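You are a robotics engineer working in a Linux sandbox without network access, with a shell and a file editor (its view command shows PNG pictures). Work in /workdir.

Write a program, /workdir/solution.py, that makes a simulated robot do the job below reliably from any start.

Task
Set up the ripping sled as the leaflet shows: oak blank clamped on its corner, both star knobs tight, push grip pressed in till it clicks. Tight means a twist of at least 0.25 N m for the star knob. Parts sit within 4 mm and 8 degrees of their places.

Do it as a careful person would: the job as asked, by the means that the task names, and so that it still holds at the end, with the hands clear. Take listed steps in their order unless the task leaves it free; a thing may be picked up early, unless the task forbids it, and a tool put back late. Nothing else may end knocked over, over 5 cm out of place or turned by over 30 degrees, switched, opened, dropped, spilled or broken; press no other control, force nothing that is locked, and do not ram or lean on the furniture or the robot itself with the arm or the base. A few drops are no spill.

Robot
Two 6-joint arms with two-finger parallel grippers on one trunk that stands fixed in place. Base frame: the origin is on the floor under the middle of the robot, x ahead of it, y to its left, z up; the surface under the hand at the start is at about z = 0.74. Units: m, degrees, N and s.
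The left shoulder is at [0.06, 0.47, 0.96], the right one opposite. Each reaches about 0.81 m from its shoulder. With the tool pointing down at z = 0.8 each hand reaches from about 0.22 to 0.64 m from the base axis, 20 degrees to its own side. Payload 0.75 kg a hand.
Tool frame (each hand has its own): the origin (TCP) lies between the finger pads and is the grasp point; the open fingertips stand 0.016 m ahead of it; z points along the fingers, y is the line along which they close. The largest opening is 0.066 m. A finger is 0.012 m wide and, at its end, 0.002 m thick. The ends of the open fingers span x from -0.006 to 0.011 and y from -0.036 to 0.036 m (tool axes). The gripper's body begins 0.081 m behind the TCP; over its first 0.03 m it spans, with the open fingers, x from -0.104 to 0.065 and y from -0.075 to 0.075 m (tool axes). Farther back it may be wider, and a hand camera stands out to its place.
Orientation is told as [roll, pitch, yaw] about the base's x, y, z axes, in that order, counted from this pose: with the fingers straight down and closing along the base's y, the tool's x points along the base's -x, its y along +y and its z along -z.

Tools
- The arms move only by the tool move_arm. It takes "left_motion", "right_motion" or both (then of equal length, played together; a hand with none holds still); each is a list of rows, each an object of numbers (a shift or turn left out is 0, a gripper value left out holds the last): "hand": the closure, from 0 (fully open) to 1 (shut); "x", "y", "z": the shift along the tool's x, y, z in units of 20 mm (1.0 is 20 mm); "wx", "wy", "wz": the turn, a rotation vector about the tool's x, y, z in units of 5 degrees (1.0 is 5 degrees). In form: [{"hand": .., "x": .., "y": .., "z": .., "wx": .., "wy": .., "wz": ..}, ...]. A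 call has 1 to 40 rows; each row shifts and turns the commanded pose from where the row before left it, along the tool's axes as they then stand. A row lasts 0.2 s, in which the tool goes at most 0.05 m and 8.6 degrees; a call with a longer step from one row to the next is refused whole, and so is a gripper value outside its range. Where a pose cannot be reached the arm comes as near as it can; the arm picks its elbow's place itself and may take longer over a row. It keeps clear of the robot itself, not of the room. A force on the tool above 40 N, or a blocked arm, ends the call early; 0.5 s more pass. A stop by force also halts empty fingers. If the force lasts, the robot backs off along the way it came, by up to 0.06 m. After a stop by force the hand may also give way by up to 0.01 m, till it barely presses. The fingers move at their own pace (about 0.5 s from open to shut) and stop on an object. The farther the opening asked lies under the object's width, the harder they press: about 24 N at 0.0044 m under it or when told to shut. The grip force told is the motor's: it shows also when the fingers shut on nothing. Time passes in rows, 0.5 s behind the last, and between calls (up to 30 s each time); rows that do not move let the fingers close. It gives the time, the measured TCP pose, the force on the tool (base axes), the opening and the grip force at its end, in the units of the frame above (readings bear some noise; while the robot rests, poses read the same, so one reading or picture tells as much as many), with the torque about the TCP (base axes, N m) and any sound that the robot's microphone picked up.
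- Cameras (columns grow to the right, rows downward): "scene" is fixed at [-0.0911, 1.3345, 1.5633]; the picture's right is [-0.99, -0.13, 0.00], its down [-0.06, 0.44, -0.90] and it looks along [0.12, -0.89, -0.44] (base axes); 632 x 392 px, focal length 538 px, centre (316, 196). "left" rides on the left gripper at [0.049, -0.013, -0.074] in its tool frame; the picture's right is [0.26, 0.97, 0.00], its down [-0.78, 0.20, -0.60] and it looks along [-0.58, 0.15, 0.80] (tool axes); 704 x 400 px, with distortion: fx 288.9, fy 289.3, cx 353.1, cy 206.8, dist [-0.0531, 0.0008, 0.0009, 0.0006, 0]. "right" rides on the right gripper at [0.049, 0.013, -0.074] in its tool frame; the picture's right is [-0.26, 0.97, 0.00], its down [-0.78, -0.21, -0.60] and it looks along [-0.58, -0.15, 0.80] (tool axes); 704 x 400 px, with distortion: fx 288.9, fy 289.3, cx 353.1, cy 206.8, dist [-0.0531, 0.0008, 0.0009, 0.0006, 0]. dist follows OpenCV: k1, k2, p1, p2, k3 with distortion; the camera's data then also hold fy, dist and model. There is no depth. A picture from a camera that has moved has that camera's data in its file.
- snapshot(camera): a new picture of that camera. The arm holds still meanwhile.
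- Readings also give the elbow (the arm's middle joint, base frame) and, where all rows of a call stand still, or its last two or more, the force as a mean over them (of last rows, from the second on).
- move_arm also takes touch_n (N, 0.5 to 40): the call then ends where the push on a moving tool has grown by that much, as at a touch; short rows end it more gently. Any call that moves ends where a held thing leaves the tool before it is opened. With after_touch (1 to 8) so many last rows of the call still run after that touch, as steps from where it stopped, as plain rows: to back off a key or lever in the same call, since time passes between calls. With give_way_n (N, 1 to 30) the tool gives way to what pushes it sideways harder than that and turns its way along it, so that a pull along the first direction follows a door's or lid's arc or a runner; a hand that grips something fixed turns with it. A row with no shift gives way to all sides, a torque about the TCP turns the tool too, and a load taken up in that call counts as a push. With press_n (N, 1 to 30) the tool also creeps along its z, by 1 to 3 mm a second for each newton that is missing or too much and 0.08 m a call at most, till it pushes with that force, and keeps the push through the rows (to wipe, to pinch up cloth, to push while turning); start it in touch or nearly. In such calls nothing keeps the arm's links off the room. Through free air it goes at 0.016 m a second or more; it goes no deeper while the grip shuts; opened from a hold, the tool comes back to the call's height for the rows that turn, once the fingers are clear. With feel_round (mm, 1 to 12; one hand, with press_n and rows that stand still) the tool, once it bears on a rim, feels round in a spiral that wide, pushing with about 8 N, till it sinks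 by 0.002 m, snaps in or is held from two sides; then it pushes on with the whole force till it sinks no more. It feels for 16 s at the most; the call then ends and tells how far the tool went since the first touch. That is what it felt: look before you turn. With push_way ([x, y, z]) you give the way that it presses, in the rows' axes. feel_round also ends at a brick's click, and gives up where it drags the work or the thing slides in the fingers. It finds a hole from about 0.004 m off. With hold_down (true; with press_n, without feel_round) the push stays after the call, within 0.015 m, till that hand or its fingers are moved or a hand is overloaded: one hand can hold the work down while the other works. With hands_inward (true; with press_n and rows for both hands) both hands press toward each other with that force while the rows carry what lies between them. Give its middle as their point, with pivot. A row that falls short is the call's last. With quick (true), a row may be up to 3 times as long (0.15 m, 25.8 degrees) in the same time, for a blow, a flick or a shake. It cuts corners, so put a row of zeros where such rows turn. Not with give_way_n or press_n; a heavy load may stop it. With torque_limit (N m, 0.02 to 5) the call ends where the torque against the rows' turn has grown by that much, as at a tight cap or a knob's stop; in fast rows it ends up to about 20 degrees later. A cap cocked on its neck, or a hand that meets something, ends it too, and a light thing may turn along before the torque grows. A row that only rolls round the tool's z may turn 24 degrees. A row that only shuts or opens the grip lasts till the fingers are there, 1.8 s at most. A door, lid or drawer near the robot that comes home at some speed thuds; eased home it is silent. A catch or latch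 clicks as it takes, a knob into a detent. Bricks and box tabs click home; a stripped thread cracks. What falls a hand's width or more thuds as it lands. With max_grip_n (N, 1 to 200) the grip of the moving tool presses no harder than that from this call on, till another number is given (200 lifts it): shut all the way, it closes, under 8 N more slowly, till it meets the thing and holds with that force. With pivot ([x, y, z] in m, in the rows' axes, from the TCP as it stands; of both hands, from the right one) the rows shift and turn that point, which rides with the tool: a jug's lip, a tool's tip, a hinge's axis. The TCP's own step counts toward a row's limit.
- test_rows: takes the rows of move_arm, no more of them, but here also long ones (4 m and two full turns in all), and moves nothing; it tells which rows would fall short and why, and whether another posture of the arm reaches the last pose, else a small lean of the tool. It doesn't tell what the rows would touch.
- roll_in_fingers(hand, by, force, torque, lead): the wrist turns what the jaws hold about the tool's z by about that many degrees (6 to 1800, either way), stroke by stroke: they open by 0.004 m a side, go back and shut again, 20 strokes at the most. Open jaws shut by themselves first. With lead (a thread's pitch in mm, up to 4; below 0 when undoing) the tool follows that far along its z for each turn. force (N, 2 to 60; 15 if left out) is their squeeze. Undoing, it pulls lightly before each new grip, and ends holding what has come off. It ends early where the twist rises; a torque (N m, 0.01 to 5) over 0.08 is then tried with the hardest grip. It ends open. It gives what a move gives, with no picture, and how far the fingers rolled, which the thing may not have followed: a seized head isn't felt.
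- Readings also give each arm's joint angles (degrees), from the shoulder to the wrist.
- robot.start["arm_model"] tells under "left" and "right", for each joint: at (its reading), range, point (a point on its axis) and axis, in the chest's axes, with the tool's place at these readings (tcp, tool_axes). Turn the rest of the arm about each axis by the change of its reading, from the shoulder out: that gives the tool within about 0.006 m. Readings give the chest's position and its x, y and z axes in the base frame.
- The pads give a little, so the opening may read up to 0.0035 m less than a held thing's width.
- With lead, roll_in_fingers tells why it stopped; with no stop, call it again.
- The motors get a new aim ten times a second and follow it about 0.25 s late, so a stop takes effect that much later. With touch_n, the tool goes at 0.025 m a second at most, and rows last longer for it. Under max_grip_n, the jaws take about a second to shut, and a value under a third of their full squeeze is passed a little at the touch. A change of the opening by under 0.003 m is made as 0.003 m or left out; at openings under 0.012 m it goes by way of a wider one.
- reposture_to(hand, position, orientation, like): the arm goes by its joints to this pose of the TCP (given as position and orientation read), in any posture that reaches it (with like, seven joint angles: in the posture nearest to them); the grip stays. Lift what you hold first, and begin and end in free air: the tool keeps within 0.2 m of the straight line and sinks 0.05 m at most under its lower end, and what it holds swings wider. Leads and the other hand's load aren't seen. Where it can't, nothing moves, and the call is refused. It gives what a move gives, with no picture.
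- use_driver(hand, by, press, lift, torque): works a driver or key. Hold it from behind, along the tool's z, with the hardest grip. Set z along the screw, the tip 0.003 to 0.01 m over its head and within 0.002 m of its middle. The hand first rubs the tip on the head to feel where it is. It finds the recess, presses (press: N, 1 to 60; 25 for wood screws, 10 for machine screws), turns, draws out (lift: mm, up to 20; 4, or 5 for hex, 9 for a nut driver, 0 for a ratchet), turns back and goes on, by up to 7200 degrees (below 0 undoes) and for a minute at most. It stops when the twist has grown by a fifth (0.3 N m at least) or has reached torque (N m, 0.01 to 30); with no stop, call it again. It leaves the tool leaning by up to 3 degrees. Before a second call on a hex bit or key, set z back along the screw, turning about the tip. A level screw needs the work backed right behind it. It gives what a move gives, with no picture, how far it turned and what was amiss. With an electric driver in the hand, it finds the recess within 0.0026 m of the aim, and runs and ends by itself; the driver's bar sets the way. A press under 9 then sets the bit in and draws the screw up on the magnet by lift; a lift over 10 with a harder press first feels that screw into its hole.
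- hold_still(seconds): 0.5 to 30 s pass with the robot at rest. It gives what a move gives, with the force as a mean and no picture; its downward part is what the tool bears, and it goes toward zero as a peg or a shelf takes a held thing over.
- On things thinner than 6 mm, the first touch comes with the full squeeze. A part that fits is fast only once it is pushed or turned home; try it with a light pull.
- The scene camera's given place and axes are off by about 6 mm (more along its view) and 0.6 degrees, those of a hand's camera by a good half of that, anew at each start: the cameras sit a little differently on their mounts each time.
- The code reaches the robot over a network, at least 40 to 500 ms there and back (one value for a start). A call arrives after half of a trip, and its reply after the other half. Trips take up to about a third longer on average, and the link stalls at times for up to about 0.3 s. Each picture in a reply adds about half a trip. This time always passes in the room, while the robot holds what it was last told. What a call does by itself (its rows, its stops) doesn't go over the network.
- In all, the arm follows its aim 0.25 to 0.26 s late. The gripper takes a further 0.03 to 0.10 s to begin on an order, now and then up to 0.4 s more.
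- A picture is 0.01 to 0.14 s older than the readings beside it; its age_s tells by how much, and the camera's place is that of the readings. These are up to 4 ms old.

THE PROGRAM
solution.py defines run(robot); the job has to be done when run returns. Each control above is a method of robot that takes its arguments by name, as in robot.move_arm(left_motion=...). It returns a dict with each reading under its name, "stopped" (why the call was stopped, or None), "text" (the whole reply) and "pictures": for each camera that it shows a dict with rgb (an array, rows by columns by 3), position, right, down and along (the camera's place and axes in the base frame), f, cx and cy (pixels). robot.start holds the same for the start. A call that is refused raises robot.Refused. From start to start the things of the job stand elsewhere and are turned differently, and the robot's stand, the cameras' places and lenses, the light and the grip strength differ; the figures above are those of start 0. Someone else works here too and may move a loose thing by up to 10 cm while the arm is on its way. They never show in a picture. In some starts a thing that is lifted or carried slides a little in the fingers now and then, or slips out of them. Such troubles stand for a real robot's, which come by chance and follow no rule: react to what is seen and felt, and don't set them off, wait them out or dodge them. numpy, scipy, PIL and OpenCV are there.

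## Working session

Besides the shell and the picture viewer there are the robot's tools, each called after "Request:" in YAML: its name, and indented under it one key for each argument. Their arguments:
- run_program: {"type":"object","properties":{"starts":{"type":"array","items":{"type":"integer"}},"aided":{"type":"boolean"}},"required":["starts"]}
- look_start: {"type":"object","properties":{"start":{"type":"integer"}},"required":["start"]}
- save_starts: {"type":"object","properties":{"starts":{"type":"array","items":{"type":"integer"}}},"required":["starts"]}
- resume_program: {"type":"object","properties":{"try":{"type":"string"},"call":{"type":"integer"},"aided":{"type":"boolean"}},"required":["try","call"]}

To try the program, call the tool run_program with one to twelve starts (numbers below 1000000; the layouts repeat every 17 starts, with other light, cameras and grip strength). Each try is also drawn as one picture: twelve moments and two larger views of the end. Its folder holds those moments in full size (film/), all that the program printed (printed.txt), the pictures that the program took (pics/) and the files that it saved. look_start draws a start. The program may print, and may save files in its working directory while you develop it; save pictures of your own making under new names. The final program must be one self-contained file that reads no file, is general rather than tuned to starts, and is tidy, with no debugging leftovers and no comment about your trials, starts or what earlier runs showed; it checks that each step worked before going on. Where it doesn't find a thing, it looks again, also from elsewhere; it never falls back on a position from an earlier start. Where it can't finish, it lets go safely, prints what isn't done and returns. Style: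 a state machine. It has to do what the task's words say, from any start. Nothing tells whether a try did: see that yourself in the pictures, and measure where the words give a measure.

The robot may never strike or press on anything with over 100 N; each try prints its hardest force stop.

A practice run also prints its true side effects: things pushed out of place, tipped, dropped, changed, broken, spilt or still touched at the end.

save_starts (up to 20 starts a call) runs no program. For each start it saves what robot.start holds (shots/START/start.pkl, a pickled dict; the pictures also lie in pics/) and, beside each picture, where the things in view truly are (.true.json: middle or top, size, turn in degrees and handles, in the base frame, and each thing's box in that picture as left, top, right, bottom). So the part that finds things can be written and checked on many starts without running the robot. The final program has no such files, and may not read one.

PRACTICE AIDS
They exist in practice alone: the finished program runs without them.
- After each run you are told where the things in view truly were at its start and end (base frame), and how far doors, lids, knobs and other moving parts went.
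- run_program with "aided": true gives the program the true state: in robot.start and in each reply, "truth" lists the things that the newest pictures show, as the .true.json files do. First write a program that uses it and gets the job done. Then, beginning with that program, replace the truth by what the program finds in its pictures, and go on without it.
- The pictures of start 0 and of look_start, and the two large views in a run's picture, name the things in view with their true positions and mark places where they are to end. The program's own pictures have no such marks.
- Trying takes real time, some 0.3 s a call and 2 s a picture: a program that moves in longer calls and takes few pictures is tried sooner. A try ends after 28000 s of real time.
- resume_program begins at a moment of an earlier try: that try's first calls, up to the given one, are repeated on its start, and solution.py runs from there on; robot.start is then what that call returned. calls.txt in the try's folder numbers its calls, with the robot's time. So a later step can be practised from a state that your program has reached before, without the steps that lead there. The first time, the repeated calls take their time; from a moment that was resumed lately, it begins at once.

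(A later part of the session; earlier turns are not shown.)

```bash
cd /workdir && cat src/f_arm.py src/g_space.py
```

```text
from e_parts import *


# ---------------------------------------------------------------- the arms

UPPER_ARM = (0.05955, 0.3)
FOREARM = 0.3
HAND = 0.2
CRANK = math.atan2(*UPPER_ARM)
DOWN = np.diag([-1.0, 1.0, -1.0])
JOINTS = [0, 1, 3, 4, 5, 6]
# How far an arm may truly be from its readings: its stand's shift and tilt, its joints' zeros, its camera's seat.
ARM_ERRORS = np.r_[mm(6, 6, 3), np.array([0.4, 0.4, 1.5, 1, 1, 4, 2, 4]) * DEG, mm(0.6, 0.6, 0.6), [0.15 * DEG] * 3]


def spin(axis, angles):
    """Turns about the y (1) or z (2) axis, one matrix for each angle."""
    R = np.zeros(np.shape(angles) + (3, 3))
    a, b = (2, 0) if axis == 1 else (0, 1)
    R[..., axis, axis] = 1
    R[..., a, a] = R[..., b, b] = np.cos(angles)
    R[..., b, a] = np.sin(angles)
    R[..., a, b] = -np.sin(angles)
    return R


class Arm:
    """One arm: where it reads, where it was told to be, and how far its readings are from the truth."""

    def __init__(self, robot, side):
        self.robot, self.side = robot, side
        start, model = robot.start, robot.start["arm_model"][side]
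        self.sign = math.copysign(1, model["axis"][0][2])
        self.shoulder = np.array(start["chest position"]) + model["point"][1]
        self.limits = np.radians(np.array(model["range"])[JOINTS])
        self.errors = np.zeros(len(ARM_ERRORS))
        self.note(start)
        picture = start["pictures"][side]
        axes = Rotation.from_matrix(np.array([picture["right"], picture["down"], picture["along"]]).T).as_matrix()
        self.seat = inv(self.chain(self.q)) @ frame(axes, picture["position"])
        self.aim = self.q.copy()
        self.hand = 0.0

    def note(self, reply):
        self.reply = reply
        turn = Rotation.from_euler("xyz", self.read("orientation"), degrees=True).as_matrix() @ DOWN
        self.q = self.solve(frame(turn, self.read("position")))[0]
        self.width = float(self.read("width"))

    def read(self, name):
        return np.array(self.reply[f"{self.side}_{name}"], float)

    def chain(self, q):
        """The tool's pose at these joint angles, as the robot reckons it."""
        q = np.asarray(q)
        upper = spin(2, self.sign * q[..., 0]) @ spin(1, q[..., 1])
        fore = upper @ spin(1, q[..., 2])
        tool = fore @ spin(2, self.sign * q[..., 3]) @ spin(1, q[..., 4]) @ spin(2, self.sign * q[..., 5])
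        T = np.zeros(q.shape[:-1] + (4, 4))
        T[..., :3, :3], T[..., 3, 3] = tool, 1
        T[..., :3, 3] = self.shoulder + upper @ [UPPER_ARM[0], 0, UPPER_ARM[1]] + FOREARM * fore[..., 2] + HAND * tool[..., 2]
        return T

    def solve(self, T):
        """The joint angles for a pose as the robot reckons it, and the reach to spare in metres."""
        wrist = T[..., :3, 3] - HAND * T[..., :3, 2] - self.shoulder
        out, far, upper = np.hypot(wrist[..., 0], wrist[..., 1]), np.linalg.norm(wrist, axis=-1), math.hypot(*UPPER_ARM)
        bend = np.arccos(np.clip((far ** 2 - upper ** 2 - FOREARM ** 2) / (2 * upper * FOREARM), -1, 1))
        lift = np.arctan2(out, wrist[..., 2]) - np.arctan2(FOREARM * np.sin(bend), upper + FOREARM * np.cos(bend)) - CRANK
        swing = np.arctan2(wrist[..., 1], wrist[..., 0])
        M = np.swapaxes(spin(2, swing) @ spin(1, lift + bend + CRANK), -1, -2) @ T[..., :3, :3]
        q = [self.sign * swing, lift, bend + CRANK, self.sign * np.arctan2(M[..., 1, 2], M[..., 0, 2]),
             np.arccos(np.clip(M[..., 2, 2], -1, 1)), self.sign * np.arctan2(M[..., 2, 1], -M[..., 2, 0])]
        return np.stack(q, -1), upper + FOREARM - far

    def stand(self, errors):
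        return shift(*self.shoulder) @ nudge(np.r_[errors[:5], 0]) @ shift(*-self.shoulder)

    def pose(self, q=None, errors=None):
        """The tool's true pose."""
        errors = self.errors if errors is None else errors
        return self.stand(errors) @ self.chain((self.q if q is None else q) + errors[5:11])

    def camera(self, q=None, errors=None):
        errors = self.errors if errors is None else errors
        return self.pose(q, errors) @ self.seat @ nudge(errors[11:])

    def joints(self, T):
        """The readings at which the tool truly has this pose, and the reach to spare."""
        q, spare = self.solve(inv(self.stand(self.errors)) @ T)
        return q - self.errors[5:11], spare

    def room(self, q):
        """How far these joint angles keep from their limits and from the wrist's dead point."""
        return np.minimum(np.minimum(q - self.limits[:, 0], self.limits[:, 1] - q).min(-1), q[..., 4])

    def sag(self, q):
        """How far the soft joints hang beyond their aim under the arm's weight."""
        hand = math.sin(q[1] + q[2] + q[4])
        return np.array([0, 1.1 + 0.5 * hand, 0.4, 0, 0.5 * hand - 0.1, 0]) * DEG

    def sync(self):
        """Sets the commanded pose anew, at the pose that is read."""
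        aim = self.q - self.sag(self.q)
        T = self.chain(aim)
        angles = Rotation.from_matrix(T[:3, :3] @ DOWN).as_euler("xyz", degrees=True)
        self.note(self.robot.reposture_to(hand=self.side, position=T[:3, 3].tolist(), orientation=angles.tolist(),
                                          like=np.insert(np.degrees(aim), 2, 0).tolist()))
        self.aim = aim

    def play(self, aims, hand=None, **options):
        """Sends one row for each set of joint angles; tells why the motion was stopped, if it was."""
        self.hand = self.hand if hand is None else float(np.clip(hand, 0, 1))
        for first in range(0, len(aims), 40):
            chunk = list(aims[first:first + 40])
            poses = self.chain(np.array([self.aim] + chunk))
            steps = [gap(a, b) / [0.02, 0.02, 0.02, 5 * DEG, 5 * DEG, 5 * DEG] for a, b in zip(poses, poses[1:])]
            rows = [dict(zip(("x", "y", "z", "wx", "wy", "wz"), step.tolist()), hand=self.hand) for step in steps]
            self.note(self.robot.move_arm(**{self.side + "_motion": rows}, **options))
            self.aim = np.array(chunk[-1])
            if self.reply["stopped"]:
                return self.reply["stopped"]
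        return None

    def route(self, corners, pace):
        """Joint angles through the corners from the present aim, at so many metres a row at most, eased at both ends."""
        corners = np.array([self.aim] + list(corners))
        fine = np.vstack([corners[:1]] + [np.linspace(a, b, 25)[1:] for a, b in zip(corners, corners[1:])])
        poses = self.chain(fine)
        moved = np.linalg.norm(np.diff(poses[:, :3, 3], axis=0), axis=1)
        turned = np.linalg.norm(np.diff(poses[:, :3, :3], axis=0), axis=(1, 2)) / math.sqrt(2)
        turned = np.maximum(turned, 0.7 * np.abs(np.diff(fine, axis=0)).max(1))
        rows = np.r_[0, np.cumsum(np.maximum(moved / pace, turned / min(7.5 * DEG, pace / 0.08)) + 1e-9)]
        count = math.ceil(rows[-1] + 0.5) + 1
        speeds = np.minimum(np.minimum(np.arange(count) + 0.5, count - np.arange(count) - 0.5) / 1.5, 1)
        while rows[-1] > speeds.sum():
            speeds = np.insert(speeds, len(speeds) // 2, 1)
        at = np.cumsum(speeds) / speeds.sum() * rows[-1]
        return np.stack([np.interp(at, rows, joint) for joint in fine.T], 1)

    def move(self, *corners, pace=0.035, **options):
        """Goes through these joint readings, allowing for the sag."""
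        return self.play(self.route([q - self.sag(q) for q in corners], pace), **options)

    def grip(self, width, rows=3):
        return self.play([self.aim] * rows, hand=1 - width / OPEN)


class Sight:
    """A picture together with the readings at which it was taken."""

    def __init__(self, arm, picture):
        self.arm, self.q, self.width = arm, arm.q.copy(), arm.width
        self.view = View(picture)

    def mask(self):
        self.view.free, self.view.fields = free_pixels(self.view, self.arm.seat, self.width), {}
        return self

    @property
    def camera(self):
        return self.arm.camera(self.q)


class Gauge:
    """A Kalman filter over both arms' errors and the sled's pose, fed with sightings of the sled."""

    SCATTER = spread(0.25, 0.25, 0.25, 0.06, 0.06, 0.06)

    def __init__(self, arms, sled):
        self.arms, self.origin = list(arms), sled
        self.first = np.diag(np.r_[ARM_ERRORS, ARM_ERRORS, mm(50, 50, 10), 0.1 * DEG, 0.1 * DEG, 15 * DEG] ** 2)
        self.cov = self.first.copy()
        self.set(np.zeros(len(self.cov)))

    def set(self, state):
        self.state = state
        self.sled = self.origin @ nudge(state[-6:])
        for arm in self.arms:
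            arm.errors = state[self.part(arm)]

    def part(self, arm):
        first = self.arms.index(arm) * len(ARM_ERRORS)
        return slice(first, first + len(ARM_ERRORS))

    def predict(self, arm, q):
        """The sled's pose in the camera's frame, and how it changes with the state."""
        def seen(state):
            return inv(arm.camera(q, state[self.part(arm)])) @ self.origin @ nudge(state[-6:])

        pose, size = seen(self.state), len(self.state)
        rate = np.zeros((6, size))
        for k in [*range(size)[self.part(arm)], *range(size - 6, size)]:
            rate[:, k] = gap(pose, seen(self.state + 1e-5 * np.eye(size)[k])) / 1e-5
        return pose, rate

    def doubt(self, sight):
        rate = self.predict(sight.arm, sight.q)[1]
        return rate @ self.cov @ rate.T + self.SCATTER

    def learn(self, sightings, afresh=False):
        """Takes in (arm, readings, sled's pose in the camera's frame, information on it) for some pictures."""
        before = np.zeros(len(self.state)) if afresh else self.state
        for _ in range(4 if afresh else 1):
            info = np.linalg.inv(self.first if afresh else self.cov)
            pull = info @ (before - self.state)
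            for arm, q, seen, told in sightings:
                pose, rate = self.predict(arm, q)
                weight = told @ np.linalg.inv(np.eye(6) + self.SCATTER @ told)
                info, pull = info + rate.T @ weight @ rate, pull + rate.T @ weight @ gap(pose, seen)
            self.set(self.state + np.linalg.solve(info, pull))
        self.cov = np.linalg.inv(info)

    def loosen(self, metres, angle):
        """Allows for the sled having been moved on the table."""
        self.cov[-6:, -6:] += np.diag([metres ** 2, metres ** 2, 0, 0, 0, angle ** 2])
from f_arm import *


# ---------------------------------------------------------------- free space

GRIPPER_BOXES = [((-25, 25), (-75, 75), (-108, -81)), ((25, 66), (-30, 30), (-100, -68)),
                 ((-106, -25), (-24, 24), (-150, -98)), ((-30, 30), (-32, 32), (-215, -108))]
# A finger's sections: z, then its span in x and its span out from the pad.
FINGER_SECTIONS = np.array([(16, -1.3, 8.4, 0, 2.3), (-34, -19.5, 19, 5, 24), (-50, -25, 28, 6.5, 28), (-81, -25, 22, 8, 32)])


def skin(spans, spacing):
    """Points on the faces of a box."""
    axes = [np.linspace(a, b, max(2, round((b - a) / spacing) + 1)) for a, b in spans]
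    grid = np.stack(np.meshgrid(*axes), -1).reshape(-1, 3)
    return grid[np.isclose(grid[:, :, None], np.array(spans)[None]).any((1, 2))]


def finger_skin():
    rings = []
    for z in (16, 12, 7, 2, -4, -10, -17, -25, -34, -42, -50, -60, -70):
        x0, x1, y0, y1 = (np.interp(-z, -FINGER_SECTIONS[:, 0], column) for column in FINGER_SECTIONS[:, 1:].T)
        ring = skin(((x0, x1), (y0, y1), (0, 1000)), 5.5 - z / 12 if z < 0 else 5)
        ring = ring[ring[:, 2] == np.unique(ring[:, 2])[1]]
        rings.append(ring * [1, 1, 0] + [0, 0, z])
    return np.vstack(rings)


BODY_SKIN = np.vstack([skin(spans, 17) for spans in GRIPPER_BOXES]) * MM
BODY_MARGIN = 4 * MM
FINGER_SKIN = finger_skin()


def solid_tops(planes, x, y):
    """How high a convex solid reaches over these spots; minus infinity beside it."""
    room = planes[:, 3] - x[..., None] * planes[:, 0] - y[..., None] * planes[:, 1]
    slope = np.where(np.abs(planes[:, 2]) < 1e-6, 1e-6, planes[:, 2])
    top = np.where(slope > 0, room / slope, np.inf).min(-1)
    bottom = np.where(slope < 0, room / slope, -np.inf).max(-1)
    return np.where(top > bottom, top, -np.inf)


class Space:
    """How far any point is from the table and from what stands on it."""

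    CELL = 2.5 * MM
    LAYER = 3 * MM
    CORNER = np.array([0.0, -0.8])
    X, Y = np.meshgrid(np.arange(400) * CELL + CORNER[0], np.arange(640) * CELL + CORNER[1], indexing="ij")
    FAR = 0.04

    def __init__(self, table, clutter, bare, bodies):
        self.table = table
        self.heights = clutter.copy()
        for shape, pose in bodies:
            self.stamp(self.heights, shape, shift(z=-table) @ pose)
        self.open = cv2.distanceTransform(np.uint8(bare & (self.heights < MM)), cv2.DIST_L2, 3) * self.CELL
        self.levels = np.r_[np.arange(40) * self.LAYER, 0.12 + np.arange(16) * 4 * self.LAYER]
        self.distance = np.empty((len(self.levels),) + self.X.shape, np.float16)
        below = np.zeros(self.X.shape, np.float32)
        for k, level in enumerate(self.levels):
            beside = cv2.distanceTransform((self.heights < level).astype(np.uint8), cv2.DIST_L2, 3) * self.CELL
            rise = level - self.levels[max(k - 1, 0)]
            below = np.minimum(np.minimum(np.maximum(beside - self.CELL / 2, 0), below + rise), self.FAR)
            self.distance[k] = below

    @classmethod
    def cells(cls, points):
        index = np.rint((points[..., :2] - cls.CORNER) / cls.CELL).astype(np.intp)
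        return np.clip(index[..., 0], 0, cls.X.shape[0] - 1), np.clip(index[..., 1], 0, cls.X.shape[1] - 1)

    @classmethod
    def stamp(cls, heights, shape, pose):
        rows, cols = cls.cells(apply(pose, shape.cloud()))
        area = np.s_[max(rows.min() - 8, 0):rows.max() + 9, max(cols.min() - 8, 0):cols.max() + 9]
        for planes, _ in shape.solids:
            normals = planes[:, :3] @ pose[:3, :3].T
            placed = np.c_[normals, planes[:, 3] + normals @ pose[:3, 3]]
            heights[area] = np.maximum(heights[area], solid_tops(placed, cls.X[area], cls.Y[area]))

    def clear(self, poses, points):
        """For each pose, the least distance of these points of it from anything; below zero within something."""
        where = np.float32(points) @ np.float32(poses[..., :3, :3]).swapaxes(-1, -2) + np.float32(poses[..., None, :3, 3])
        rows, cols = self.cells(where)
        z = where[..., 2] - self.table
        layer = np.clip(np.searchsorted(self.levels, z) - 1, 0, len(self.levels) - 1)
        over = z - self.heights[rows, cols]
        return np.minimum(self.distance[layer, rows, cols] + self.LAYER / 2, over).min(-1)

    def room(self, poses, points):
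        """For each pose, how much bare table there is all round under these points of it."""
        return self.open[self.cells(points @ poses[:, :3, :3].swapaxes(1, 2) + poses[:, None, :3, 3])].min(1)

    def gripper(self, poses, width):
        """The fingers' clearance, or the body's less a margin for it."""
        fingers = self.clear(poses, np.vstack(on_fingers(FINGER_SKIN, width)))
        return np.minimum(fingers, self.clear(poses, BODY_SKIN) - BODY_MARGIN)
```

```bash
cd /workdir && cat src/h_find.py src/i_plan.py
```

```text
from g_space import *


# ---------------------------------------------------------------- finding things

class Thing:
    """A thing on the table, in a hand, or in its seat on the sled."""

    def __init__(self, kind, pose):
        self.kind, self.pose = kind, pose
        self.seat = None

    @property
    def middle(self):
        return apply(self.pose, self.kind.middle)


def bodies(things, but=None):
    return [(thing.kind.shape, thing.pose) for thing in things if thing is not but]


def likeness(view, tint):
    """How much each pixel has this tint; no tint at all stands for black."""
    colour = view.colour()
    off = np.linalg.norm(colour[..., :2] - np.float32(tint), axis=2) / (0.045 + 0.14 * norm(tint))
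    return np.exp(-0.5 * off ** 2) * (1 if any(tint) else np.clip(-colour[..., 2] / 0.25 - 0.4, 0, 1))


def from_above(sight, image, height):
    """The image laid on a level plane, cell by cell; zero where it doesn't reach."""
    x, y = Space.X[::4, ::4], Space.Y[::4, ::4]
    seen = apply(inv(sight.camera), np.stack([x, y, np.full(x.shape, height)], -1))
    covered = (seen[..., 2] > 0.55 * np.hypot(seen[..., 0], seen[..., 1])) & (np.linalg.norm(seen, axis=2) < 0.62)
    at = np.dstack([sight.view.pixels(seen), covered]).astype(np.float32)
    at = cv2.warpAffine(at, np.array([[4.0, 0, 0], [0, 4, 0]]), Space.X.shape[::-1])
    return cv2.remap(image, np.where(at[..., 2:] > 0.999, at[..., :2], np.float32(-9)), None, cv2.INTER_NEAREST)


def colour_seeds(kind, way, sights, floor, taken, count):
    """The places on the table where the pictures show the most of this kind's colour within its footprint."""
    middle, level = apply(way, kind.middle), floor + np.median(apply(way, kind.cloud)[:, 2])
    total = sum(from_above(sight, np.float32(np.dstack([likeness(sight.view, kind.tint) * sight.view.free,
                                                        sight.view.free])), level) for sight in sights)
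    plan = total[..., 0] / (total[..., 1] + 0.4 + len(sights) / 12) * ~taken
    footprint = (apply(way, kind.cloud) - middle)[:, :2]
    half = int(kind.radius / Space.CELL) + 6
    yaws, responses = np.arange(0, 180, 6 if kind.radius > 0.045 else 30) * DEG, []
    for yaw in yaws:
        inside = np.zeros((2 * half + 1,) * 2, np.float32)
        corners = np.rint((footprint @ rot_z(yaw)[:2, :2].T)[:, ::-1] / Space.CELL + half).astype(np.int32)
        cv2.fillConvexPoly(inside, cv2.convexHull(corners), 1)
        around = cv2.dilate(inside, np.ones((9, 9))) - inside
        responses.append(cv2.filter2D(plan, -1, inside / inside.sum() - 0.7 * around / around.sum()))
    best, seeds = np.max(responses, 0), []
    while len(seeds) < count and best.max() > 0.12:
        cell = np.unravel_index(best.argmax(), best.shape)
        spot = (Space.X[cell], Space.Y[cell], floor)
        seeds.append(frame(rot_z(yaws[np.argmax([response[cell] for response in responses])]), spot))
        best[np.hypot(Space.X - spot[0], Space.Y - spot[1]) < max(0.025, kind.radius / 2)] = 0
    return seeds


def nearest(sights, kind, spot, count):
    """The sights that show the most of a thing at this spot from nearest by."""
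    ring = spot + np.c_[polygon(0.7 * kind.radius), np.full(12, 0.01)]
    worth = []
    for sight in sights:
        seen = apply(inv(sight.camera), ring)
        worth.append((sight.view.shows(sight.view.pixels(seen)) & (seen[:, 2] > 0.03)).mean() / norm(seen.mean(0)))
    return [sights[k] for k in np.argsort(worth)[::-1][:count] if worth[k] > 1.1]


def resting(kind, pose, across, turn, rise=1.0, lean=0.3):
    """How far a resting thing may be from a pose, in its own axes; millimetres and degrees."""
    if kind.leans:
        rise, lean = max(rise, 3), max(lean, 7)
    change = adjoint(inv(pose) @ shift(*apply(pose, kind.middle)))
    return change @ spread(across, across, rise, lean, lean, turn) @ change.T


def lay_over(kind, pose, cov, sights, others, widths=(4, 2.5, 1.5, 1, 0.8)):
    return fit([(sight.view, sight.camera, others) for sight in sights], kind.shape, pose, cov, widths)


def search(kind, way, seed, reach, sights, others, keep=2):
    """Looks for a thing that lies this way within reach of the seed, and gives its best matches."""
    sights = nearest(sights, kind, seed[:3, 3], 6)
    if not sights:
        return []
    if kind.radius > 0.045:
        yaws = [a + half for a in range(-8, 9, 4) for half in (0, 180)[:3 - kind.turns]]
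    else:
        upright = abs(way[2, 2]) > 0.99
        yaws = [0] if upright and kind.round else np.arange(0, 360 / (kind.turns if upright else 1), 12)
    steps = np.arange(-reach, reach + MM, 3 * MM)
    shifts = np.array([shift(x, y) for x in steps for y in steps])
    poses, scores = [], []
    for yaw in yaws:
        pose = seed @ frame(rot_z(yaw * DEG)) @ shift(*-apply(way, kind.middle)[:2]) @ way
        poses.append(shifts @ pose)
        scores.append(sum(scan(sight.view, kind.shape, inv(sight.camera) @ pose, inv(pose) @ poses[-1],
                               5 if norm(sight.camera[:3, 3] - seed[:3, 3]) > 0.22 else 9, 80) for sight in sights[:3]))
    return [lay_over(kind, pose, resting(kind, pose, 4, 6), sights, others)
            for pose in peaks(np.concatenate(scores), np.concatenate(poses), keep, 9 * MM)]


def tinted(kind, pose, sights):
    """How much of this kind's colour the pictures show at a pose."""
    inner = apply(pose, 0.6 * kind.cloud[::5] + 0.4 * kind.middle)
    values = []
    for sight in nearest(sights, kind, apply(pose, kind.middle), 4):
        row, col, shown = sight.view.cell(sight.view.pixels(apply(inv(sight.camera), inner)))
        values += list(likeness(sight.view, kind.tint)[row[shown], col[shown]])
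    return np.mean(values) if values else 0.0


def footprints(things, table, margin=0.0):
    heights = np.zeros(Space.X.shape, np.float32)
    for shape, pose in bodies(things):
        Space.stamp(heights, shape, shift(z=-table) @ pose)
    return cv2.distanceTransform(np.uint8(heights < MM), cv2.DIST_L2, 3) * Space.CELL <= margin


def apart(kind, pose, thing):
    """Whether a thing of this kind at this pose is clear of another one's inside."""
    inner = apply(inv(thing.pose) @ pose, 0.5 * (kind.cloud[::4] + kind.middle))
    within = np.any([(inner @ planes[:, :3].T < planes[:, 3]).all(1) for planes, _ in thing.kind.shape.solids], 0)
    return within.mean() < 0.15 and (thing.kind is not kind or norm(apply(pose, kind.middle) - thing.middle) > 0.014)


def find(kind, ways, sights, table, known, count, around=None):
    """Up to so many things of this kind, lying in one of these ways, that are not among the known ones."""
    matches, others = [], bodies(known)
    for way in ways:
        if kind.tint is not None:
            seeds = [(seed, 12 * MM) for seed in colour_seeds(kind, way, sights, table, footprints(known, table),
                                                              count + (3 if kind.radius > 0.045 else 11))]
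        else:
            seeds = [(thing.pose @ shift(x, 0, 12 * MM - 1.4 * way[2, 3]), 24 * MM)
                     for thing in known if thing.kind is RAIL for x in mm(-24, 24)]
        for seed, reach in seeds:
            matches += search(kind, way, seed, reach, sights, others)
    found = []
    for match in sorted(matches, key=lambda match: -match.merit):
        if (len(found) < count and match.merit > 0.46 and all(apart(kind, match.pose, thing) for thing in known + found)
                and (kind.tint is None or tinted(kind, match.pose, sights) > (0.4 if any(kind.tint) else 0.15))):
            found.append(Thing(kind, match.pose))
            found[-1].merit = match.merit  #dev
    find.rest = [m.merit for m in matches if all(apart(kind, m.pose, thing) for thing in known + found)]  #dev
    return found


def silhouettes(sight, things):
    """The pixels that these things cover, with a margin."""
    covered = np.zeros(sight.view.free.shape, np.uint8)
    for thing in things:
        seen = apply(inv(sight.camera) @ thing.pose, thing.kind.cloud[::3])
        seen = seen[seen[:, 2] > 0.5 * np.hypot(seen[:, 0], seen[:, 1])]
        if len(seen):
            cv2.fillConvexPoly(covered, cv2.convexHull(np.rint(sight.view.pixels(seen)).astype(np.int32)), 1)
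    return cv2.dilate(covered, np.ones((11, 11))) > 0


def carve(sights, table, things):
    """How high things that aren't known reach over each cell, and which cells were seen to be bare table."""
    votes = []
    for sight in sights:
        view = sight.view
        marked = (np.linalg.norm(view.colour()[..., :2], axis=2) > 0.1) | (view.field(3).max(0) > 150)
        telling = (cv2.erode(view.free, np.ones((5, 5))) > 0) & ~silhouettes(sight, things)
        votes.append(np.uint8(np.dstack([marked & telling, ~marked & telling])))
    heights, standing, bare = np.zeros(Space.X.shape, np.float32), True, None
    for height in np.r_[2:40:6, 40:260:15] * MM:
        marks, clears = np.moveaxis(sum(from_above(sight, vote, table + height) for sight, vote in zip(sights, votes)), 2, 0)
        standing = standing & (marks >= 2) & (marks >= 3.0 * clears)
        heights[standing] = height * 1.25 + MM
        bare = (clears >= 2) & (clears >= 3.0 * marks) if bare is None else bare
    return cv2.dilate(cv2.erode(heights, np.ones((2, 2))), np.ones((3, 3))), bare
from h_find import *


# ---------------------------------------------------------------- grasps and plans

PAD = np.array([TIP_X, 0, TIP - 4 * MM])
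SLACK = 8 * MM
CORNERS = np.vstack([skin(spans, 1000) for spans in GRIPPER_BOXES]) * MM


class Seat:
    """A part's place on the sled, and how deep the part goes down into it."""

    def __init__(self, kind, x, y, z, depth, roll=0):
        self.kind, self.depth = kind, depth * MM
        self.pose = frame(rot_y(roll * DEG), mm(x, y, z))
        self.turns = np.array([frame(rot_z(a)) for a in circle(24)]) if kind is KNOB else kind.alike


class Hold:
    """A grasp of one arm: the tool's pose in the part's frame, the part's width there, and the cost so far."""

    def __init__(self, arm, kind, grasp, width, cost):
        self.arm, self.kind, self.grasp, self.width, self.cost = arm, kind, grasp, width, cost
        self.widest = np.abs(apply(inv(grasp), kind.cloud)[:, 1]).max() < width / 2 + 2 * MM or kind is BAR

    def way_out(self, tools):
        """The way that the open hand leaves the part: straight up where the part lets it, else along the fingers."""
        return np.where(self.widest & (np.abs(tools[..., 2:3, 1]) < 0.3), UP, -tools[..., :3, 2])


def between_fingers(points, width):
    """Whether the fingers, shut to this width, and the palm keep clear of these points in the tool's frame."""
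    x, y, z = points.T / MM
    x0, x1, flare = (np.interp(-z, -FINGER_SECTIONS[:, 0], column) for column in FINGER_SECTIONS[:, 1:4].T)
    return z.min() > -60 and not ((z < 16) & (x > x0) & (x < x1) & (np.abs(y) > width / MM / 2 + flare + 0.8)).any()


@functools.lru_cache(None)
def grasps(kind):
    """The grasps all round each of the kind's pinches, with their widths and demerits."""
    found = []
    for point, axis, width, demerit in kind.pinches:
        across = {"x": rot_z(90 * DEG), "y": np.eye(3), "z": rot_x(90 * DEG)}[axis]
        for flip, angle in itertools.product(circle(2), circle(60)):
            R = across @ rot_y(angle) @ DOWN @ rot_z(flip)
            grasp = frame(R, mm(*point) - R @ PAD)
            if (between_fingers(apply(inv(grasp), kind.cloud), width * MM)
                    and all(np.abs(kind.alike @ grasp - other).max((1, 2)).min() > 5e-4 for other, _, _ in found)):
                found.append((grasp, width * MM, demerit))
    return found


def strain(hold, space, tools, rise, rough=False):
    """How awkward it is to take up or set down a part with the tool at these poses; infinite where it won't do.

    The part goes straight up or down by rise. A rough reckoning heeds the table but not what stands on it.
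    """
    flat = tools.reshape(-1, 4, 4)
    cost = np.full(len(flat), np.inf)
    at = np.flatnonzero(flat[:, 2, 2] < -0.42)
    tips = np.vstack(on_fingers(FINGER_SKIN[FINGER_SKIN[:, 2] == 16], hold.width + SLACK))
    low = np.minimum((flat[at, 2, :3] @ tips.T).min(1), (flat[at, 2, :3] @ CORNERS.T).min(1) - BODY_MARGIN)
    at = at[low + flat[at, 2, 3] > space.table + 0.8 * MM]
    if not len(at):
        return cost.reshape(tools.shape[:-2])
    ways = np.repeat(flat[at][None], 3, 0)
    ways[1, :, :3, 3] += 0.035 * hold.way_out(flat[at])
    ways[2, :, 2, 3] += rise
    q, spare = hold.arm.joints(ways)
    spare, room = spare.min(0), hold.arm.room(q).min(0)
    ok = (spare > 5 * MM) & (room > 6 * DEG) & (np.ptp(q, axis=0).max(-1) < 1)
    at, ways = at[ok], ways[:, ok]
    cost[at] = (4 * np.maximum(1 - spare[ok] / 0.025, 0) ** 2 + 3 * np.maximum(1 - room[ok] / (28 * DEG), 0) ** 2
                + (np.arccos(-flat[at, 2, 2].clip(-1, 1)) / (40 * DEG)) ** 2 + 0.5 * np.maximum(flat[at, 2, 0], 0))
    if len(at) and not rough:
        steps = [ways[0] + share * (ways[k] - ways[0]) for k, share in ((0, 0), (1, 0.3), (1, 0.7), (2, 0.3), (2, 1))]
        clear = space.gripper(np.array(steps), hold.width + SLACK).min(0)
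        cost[at] += np.where(clear > 0.7 * MM, 5 * np.maximum(1 - clear / (7 * MM), 0) ** 2, np.inf)
    return cost.reshape(tools.shape[:-2])


class Plan:
    """A hold, the pose at which to let go of the part, the seat there if any, and the cost of the whole way."""

    def __init__(self, hold=None, target=None, seat=None, cost=np.inf):
        self.hold, self.target, self.seat, self.cost = hold, target, seat, cost


class Planner:
    """Plans a part's way to a seat: at once if one hand can do it, else by a stop on the way."""

    LIFT = 0.045

    def __init__(self, arms, space, sled, kind):
        self.arms, self.space, self.sled, self.kind = arms, space, sled, kind

    def reach(self, hold, poses, turns, rise, rough=False):
        """For each pose of the part: the hold's cost with the strain there, and the best of the equal turns."""
        costs = strain(hold, self.space, poses[:, None] @ turns @ hold.grasp, rise, rough)
        return hold.cost + costs.min(1), turns[costs.argmin(1)]

    def holds(self, pose, turns, rise):
        """All ways to take the part at this pose."""
        found = []
        for arm in self.arms:
            for grasp, width, demerit in grasps(self.kind):
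                (cost,), (turn,) = self.reach(Hold(arm, self.kind, grasp, width, demerit), pose[None], turns, rise)
                if cost < np.inf:
                    found.append(Hold(arm, self.kind, turn @ grasp, width, cost))
        return sorted(found, key=lambda hold: hold.cost)

    def skewed(self, pose):
        """Ways to take a part that is hard to reach with the fingers askew to its faces."""
        found = []
        for grasp, width, demerit in grasps(self.kind):
            tools = pose @ self.kind.alike @ grasp
            for tool in tools[(tools[:, 2, 2] < -0.5) & (np.abs(tools[:, 2, 1]) < 0.13)]:
                pad, level = shift(*apply(tool, PAD)), unit(np.cross(tool[:3, 1], UP))
                for yaw, lean in itertools.product(np.radians([-32, -22, -11, 0, 11, 22, 32]), np.radians([-10, 0, 10])):
                    askew = pad @ frame(rot_z(yaw) @ rot(lean * level)) @ inv(pad) @ tool
                    across = apply(inv(askew) @ pose, self.kind.cloud)
                    wide = max(2 * np.abs(across[np.abs(across[:, 0] - TIP_X) < 7 * MM, 1]).max(), width)
                    for arm in self.arms:
                        hold = Hold(arm, self.kind, inv(pose) @ askew, wide, demerit + 6 * abs(yaw) + 12 * abs(lean))
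                        hold.widest = True
                        hold.cost += strain(hold, self.space, askew, self.LIFT)
                        if hold.cost < np.inf and wide < OPEN - SLACK:
                            found.append(hold)
        return sorted(found, key=lambda hold: hold.cost)

    def direct(self, holds, seat):
        goal, best = self.sled @ seat.pose, Plan()
        for hold in holds:
            (cost,), (turn,) = self.reach(hold, (shift(z=2 * MM) @ goal)[None], seat.turns, seat.depth + 0.02)
            if cost < best.cost:
                best = Plan(hold, goal @ turn, seat, cost)
        return best

    def stops(self, spots):
        """The poses in which the part could be set down on free spots of the table, and their demerits."""
        poses, demerits = [], []
        for number, way in enumerate(self.kind.rests[:1 if self.kind is WASHER else 3]):
            upright = abs(way[2, 2]) > 0.99
            yaws = [0] if upright and self.kind.round else circle(24)[:24 // (self.kind.turns if upright else 1)]
            turned = np.array([frame(rot_z(yaw)) @ shift(*-apply(way, self.kind.middle)[:2]) @ way for yaw in yaws])
            placed = (np.array([shift(x, y, self.space.table) for x, y in spots])[:, None] @ turned).reshape(-1, 4, 4)
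            room = self.space.room(placed, self.kind.cloud[::9])
            poses.append(placed[room > 10 * MM])
            demerits.append(3 * np.maximum(1 - room[room > 10 * MM] / 0.035, 0) + 2 * number
                            + (4 if self.kind in (POST, WASHER) else 0))
        return np.vstack(poses), np.concatenate(demerits)

    def indirect(self, holds, seat, spots, spare_seats):
        """The best way by a stop on the table or in another seat; failing that, a stop that eases the way."""
        ends = self.holds(shift(z=2 * MM) @ self.sled @ seat.pose, seat.turns, seat.depth + 0.02)[:30]
        poses, demerits = self.stops(spots)
        poses = np.vstack([poses] + [(shift(z=2 * MM) @ self.sled @ other.pose)[None] for other in spare_seats])
        seats, demerits = [None] * len(demerits) + spare_seats, np.r_[demerits, [0.5] * len(spare_seats)]
        detour = 25 + 8 * np.array([self.kind.lying(pose) for pose in poses]) + 40 * np.max(
            [np.linalg.norm(poses[:, :3, 3] - arm.shoulder, axis=1) for arm in self.arms], 0)

        def costs(chosen, rough):
            down = [self.reach(hold, poses[chosen], self.kind.alike, self.LIFT, rough) for hold in holds[:40]]
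            onward = [self.reach(hold, poses[chosen], self.kind.alike, self.LIFT, rough)[0] for hold in ends]
            return np.array([cost for cost, _ in down]) + np.min(onward + [detour[chosen]], 0) + demerits[chosen] + 3, down

        order = np.argsort(costs(np.arange(len(poses)), True)[0].min(0))
        best = Plan()
        for chosen in (order[:40], order[40:200:4], order[200:2000:45]):
            if len(chosen) and best.cost > 15:
                total, down = costs(chosen, False)
                h, k = np.unravel_index(total.argmin(), total.shape)
                if total[h, k] < best.cost:
                    other = seats[chosen[k]]
                    target = (self.sled @ other.pose if other else poses[chosen[k]]) @ down[h][1][k]
                    best = Plan(holds[h], target, other, total[h, k])
        return best
```

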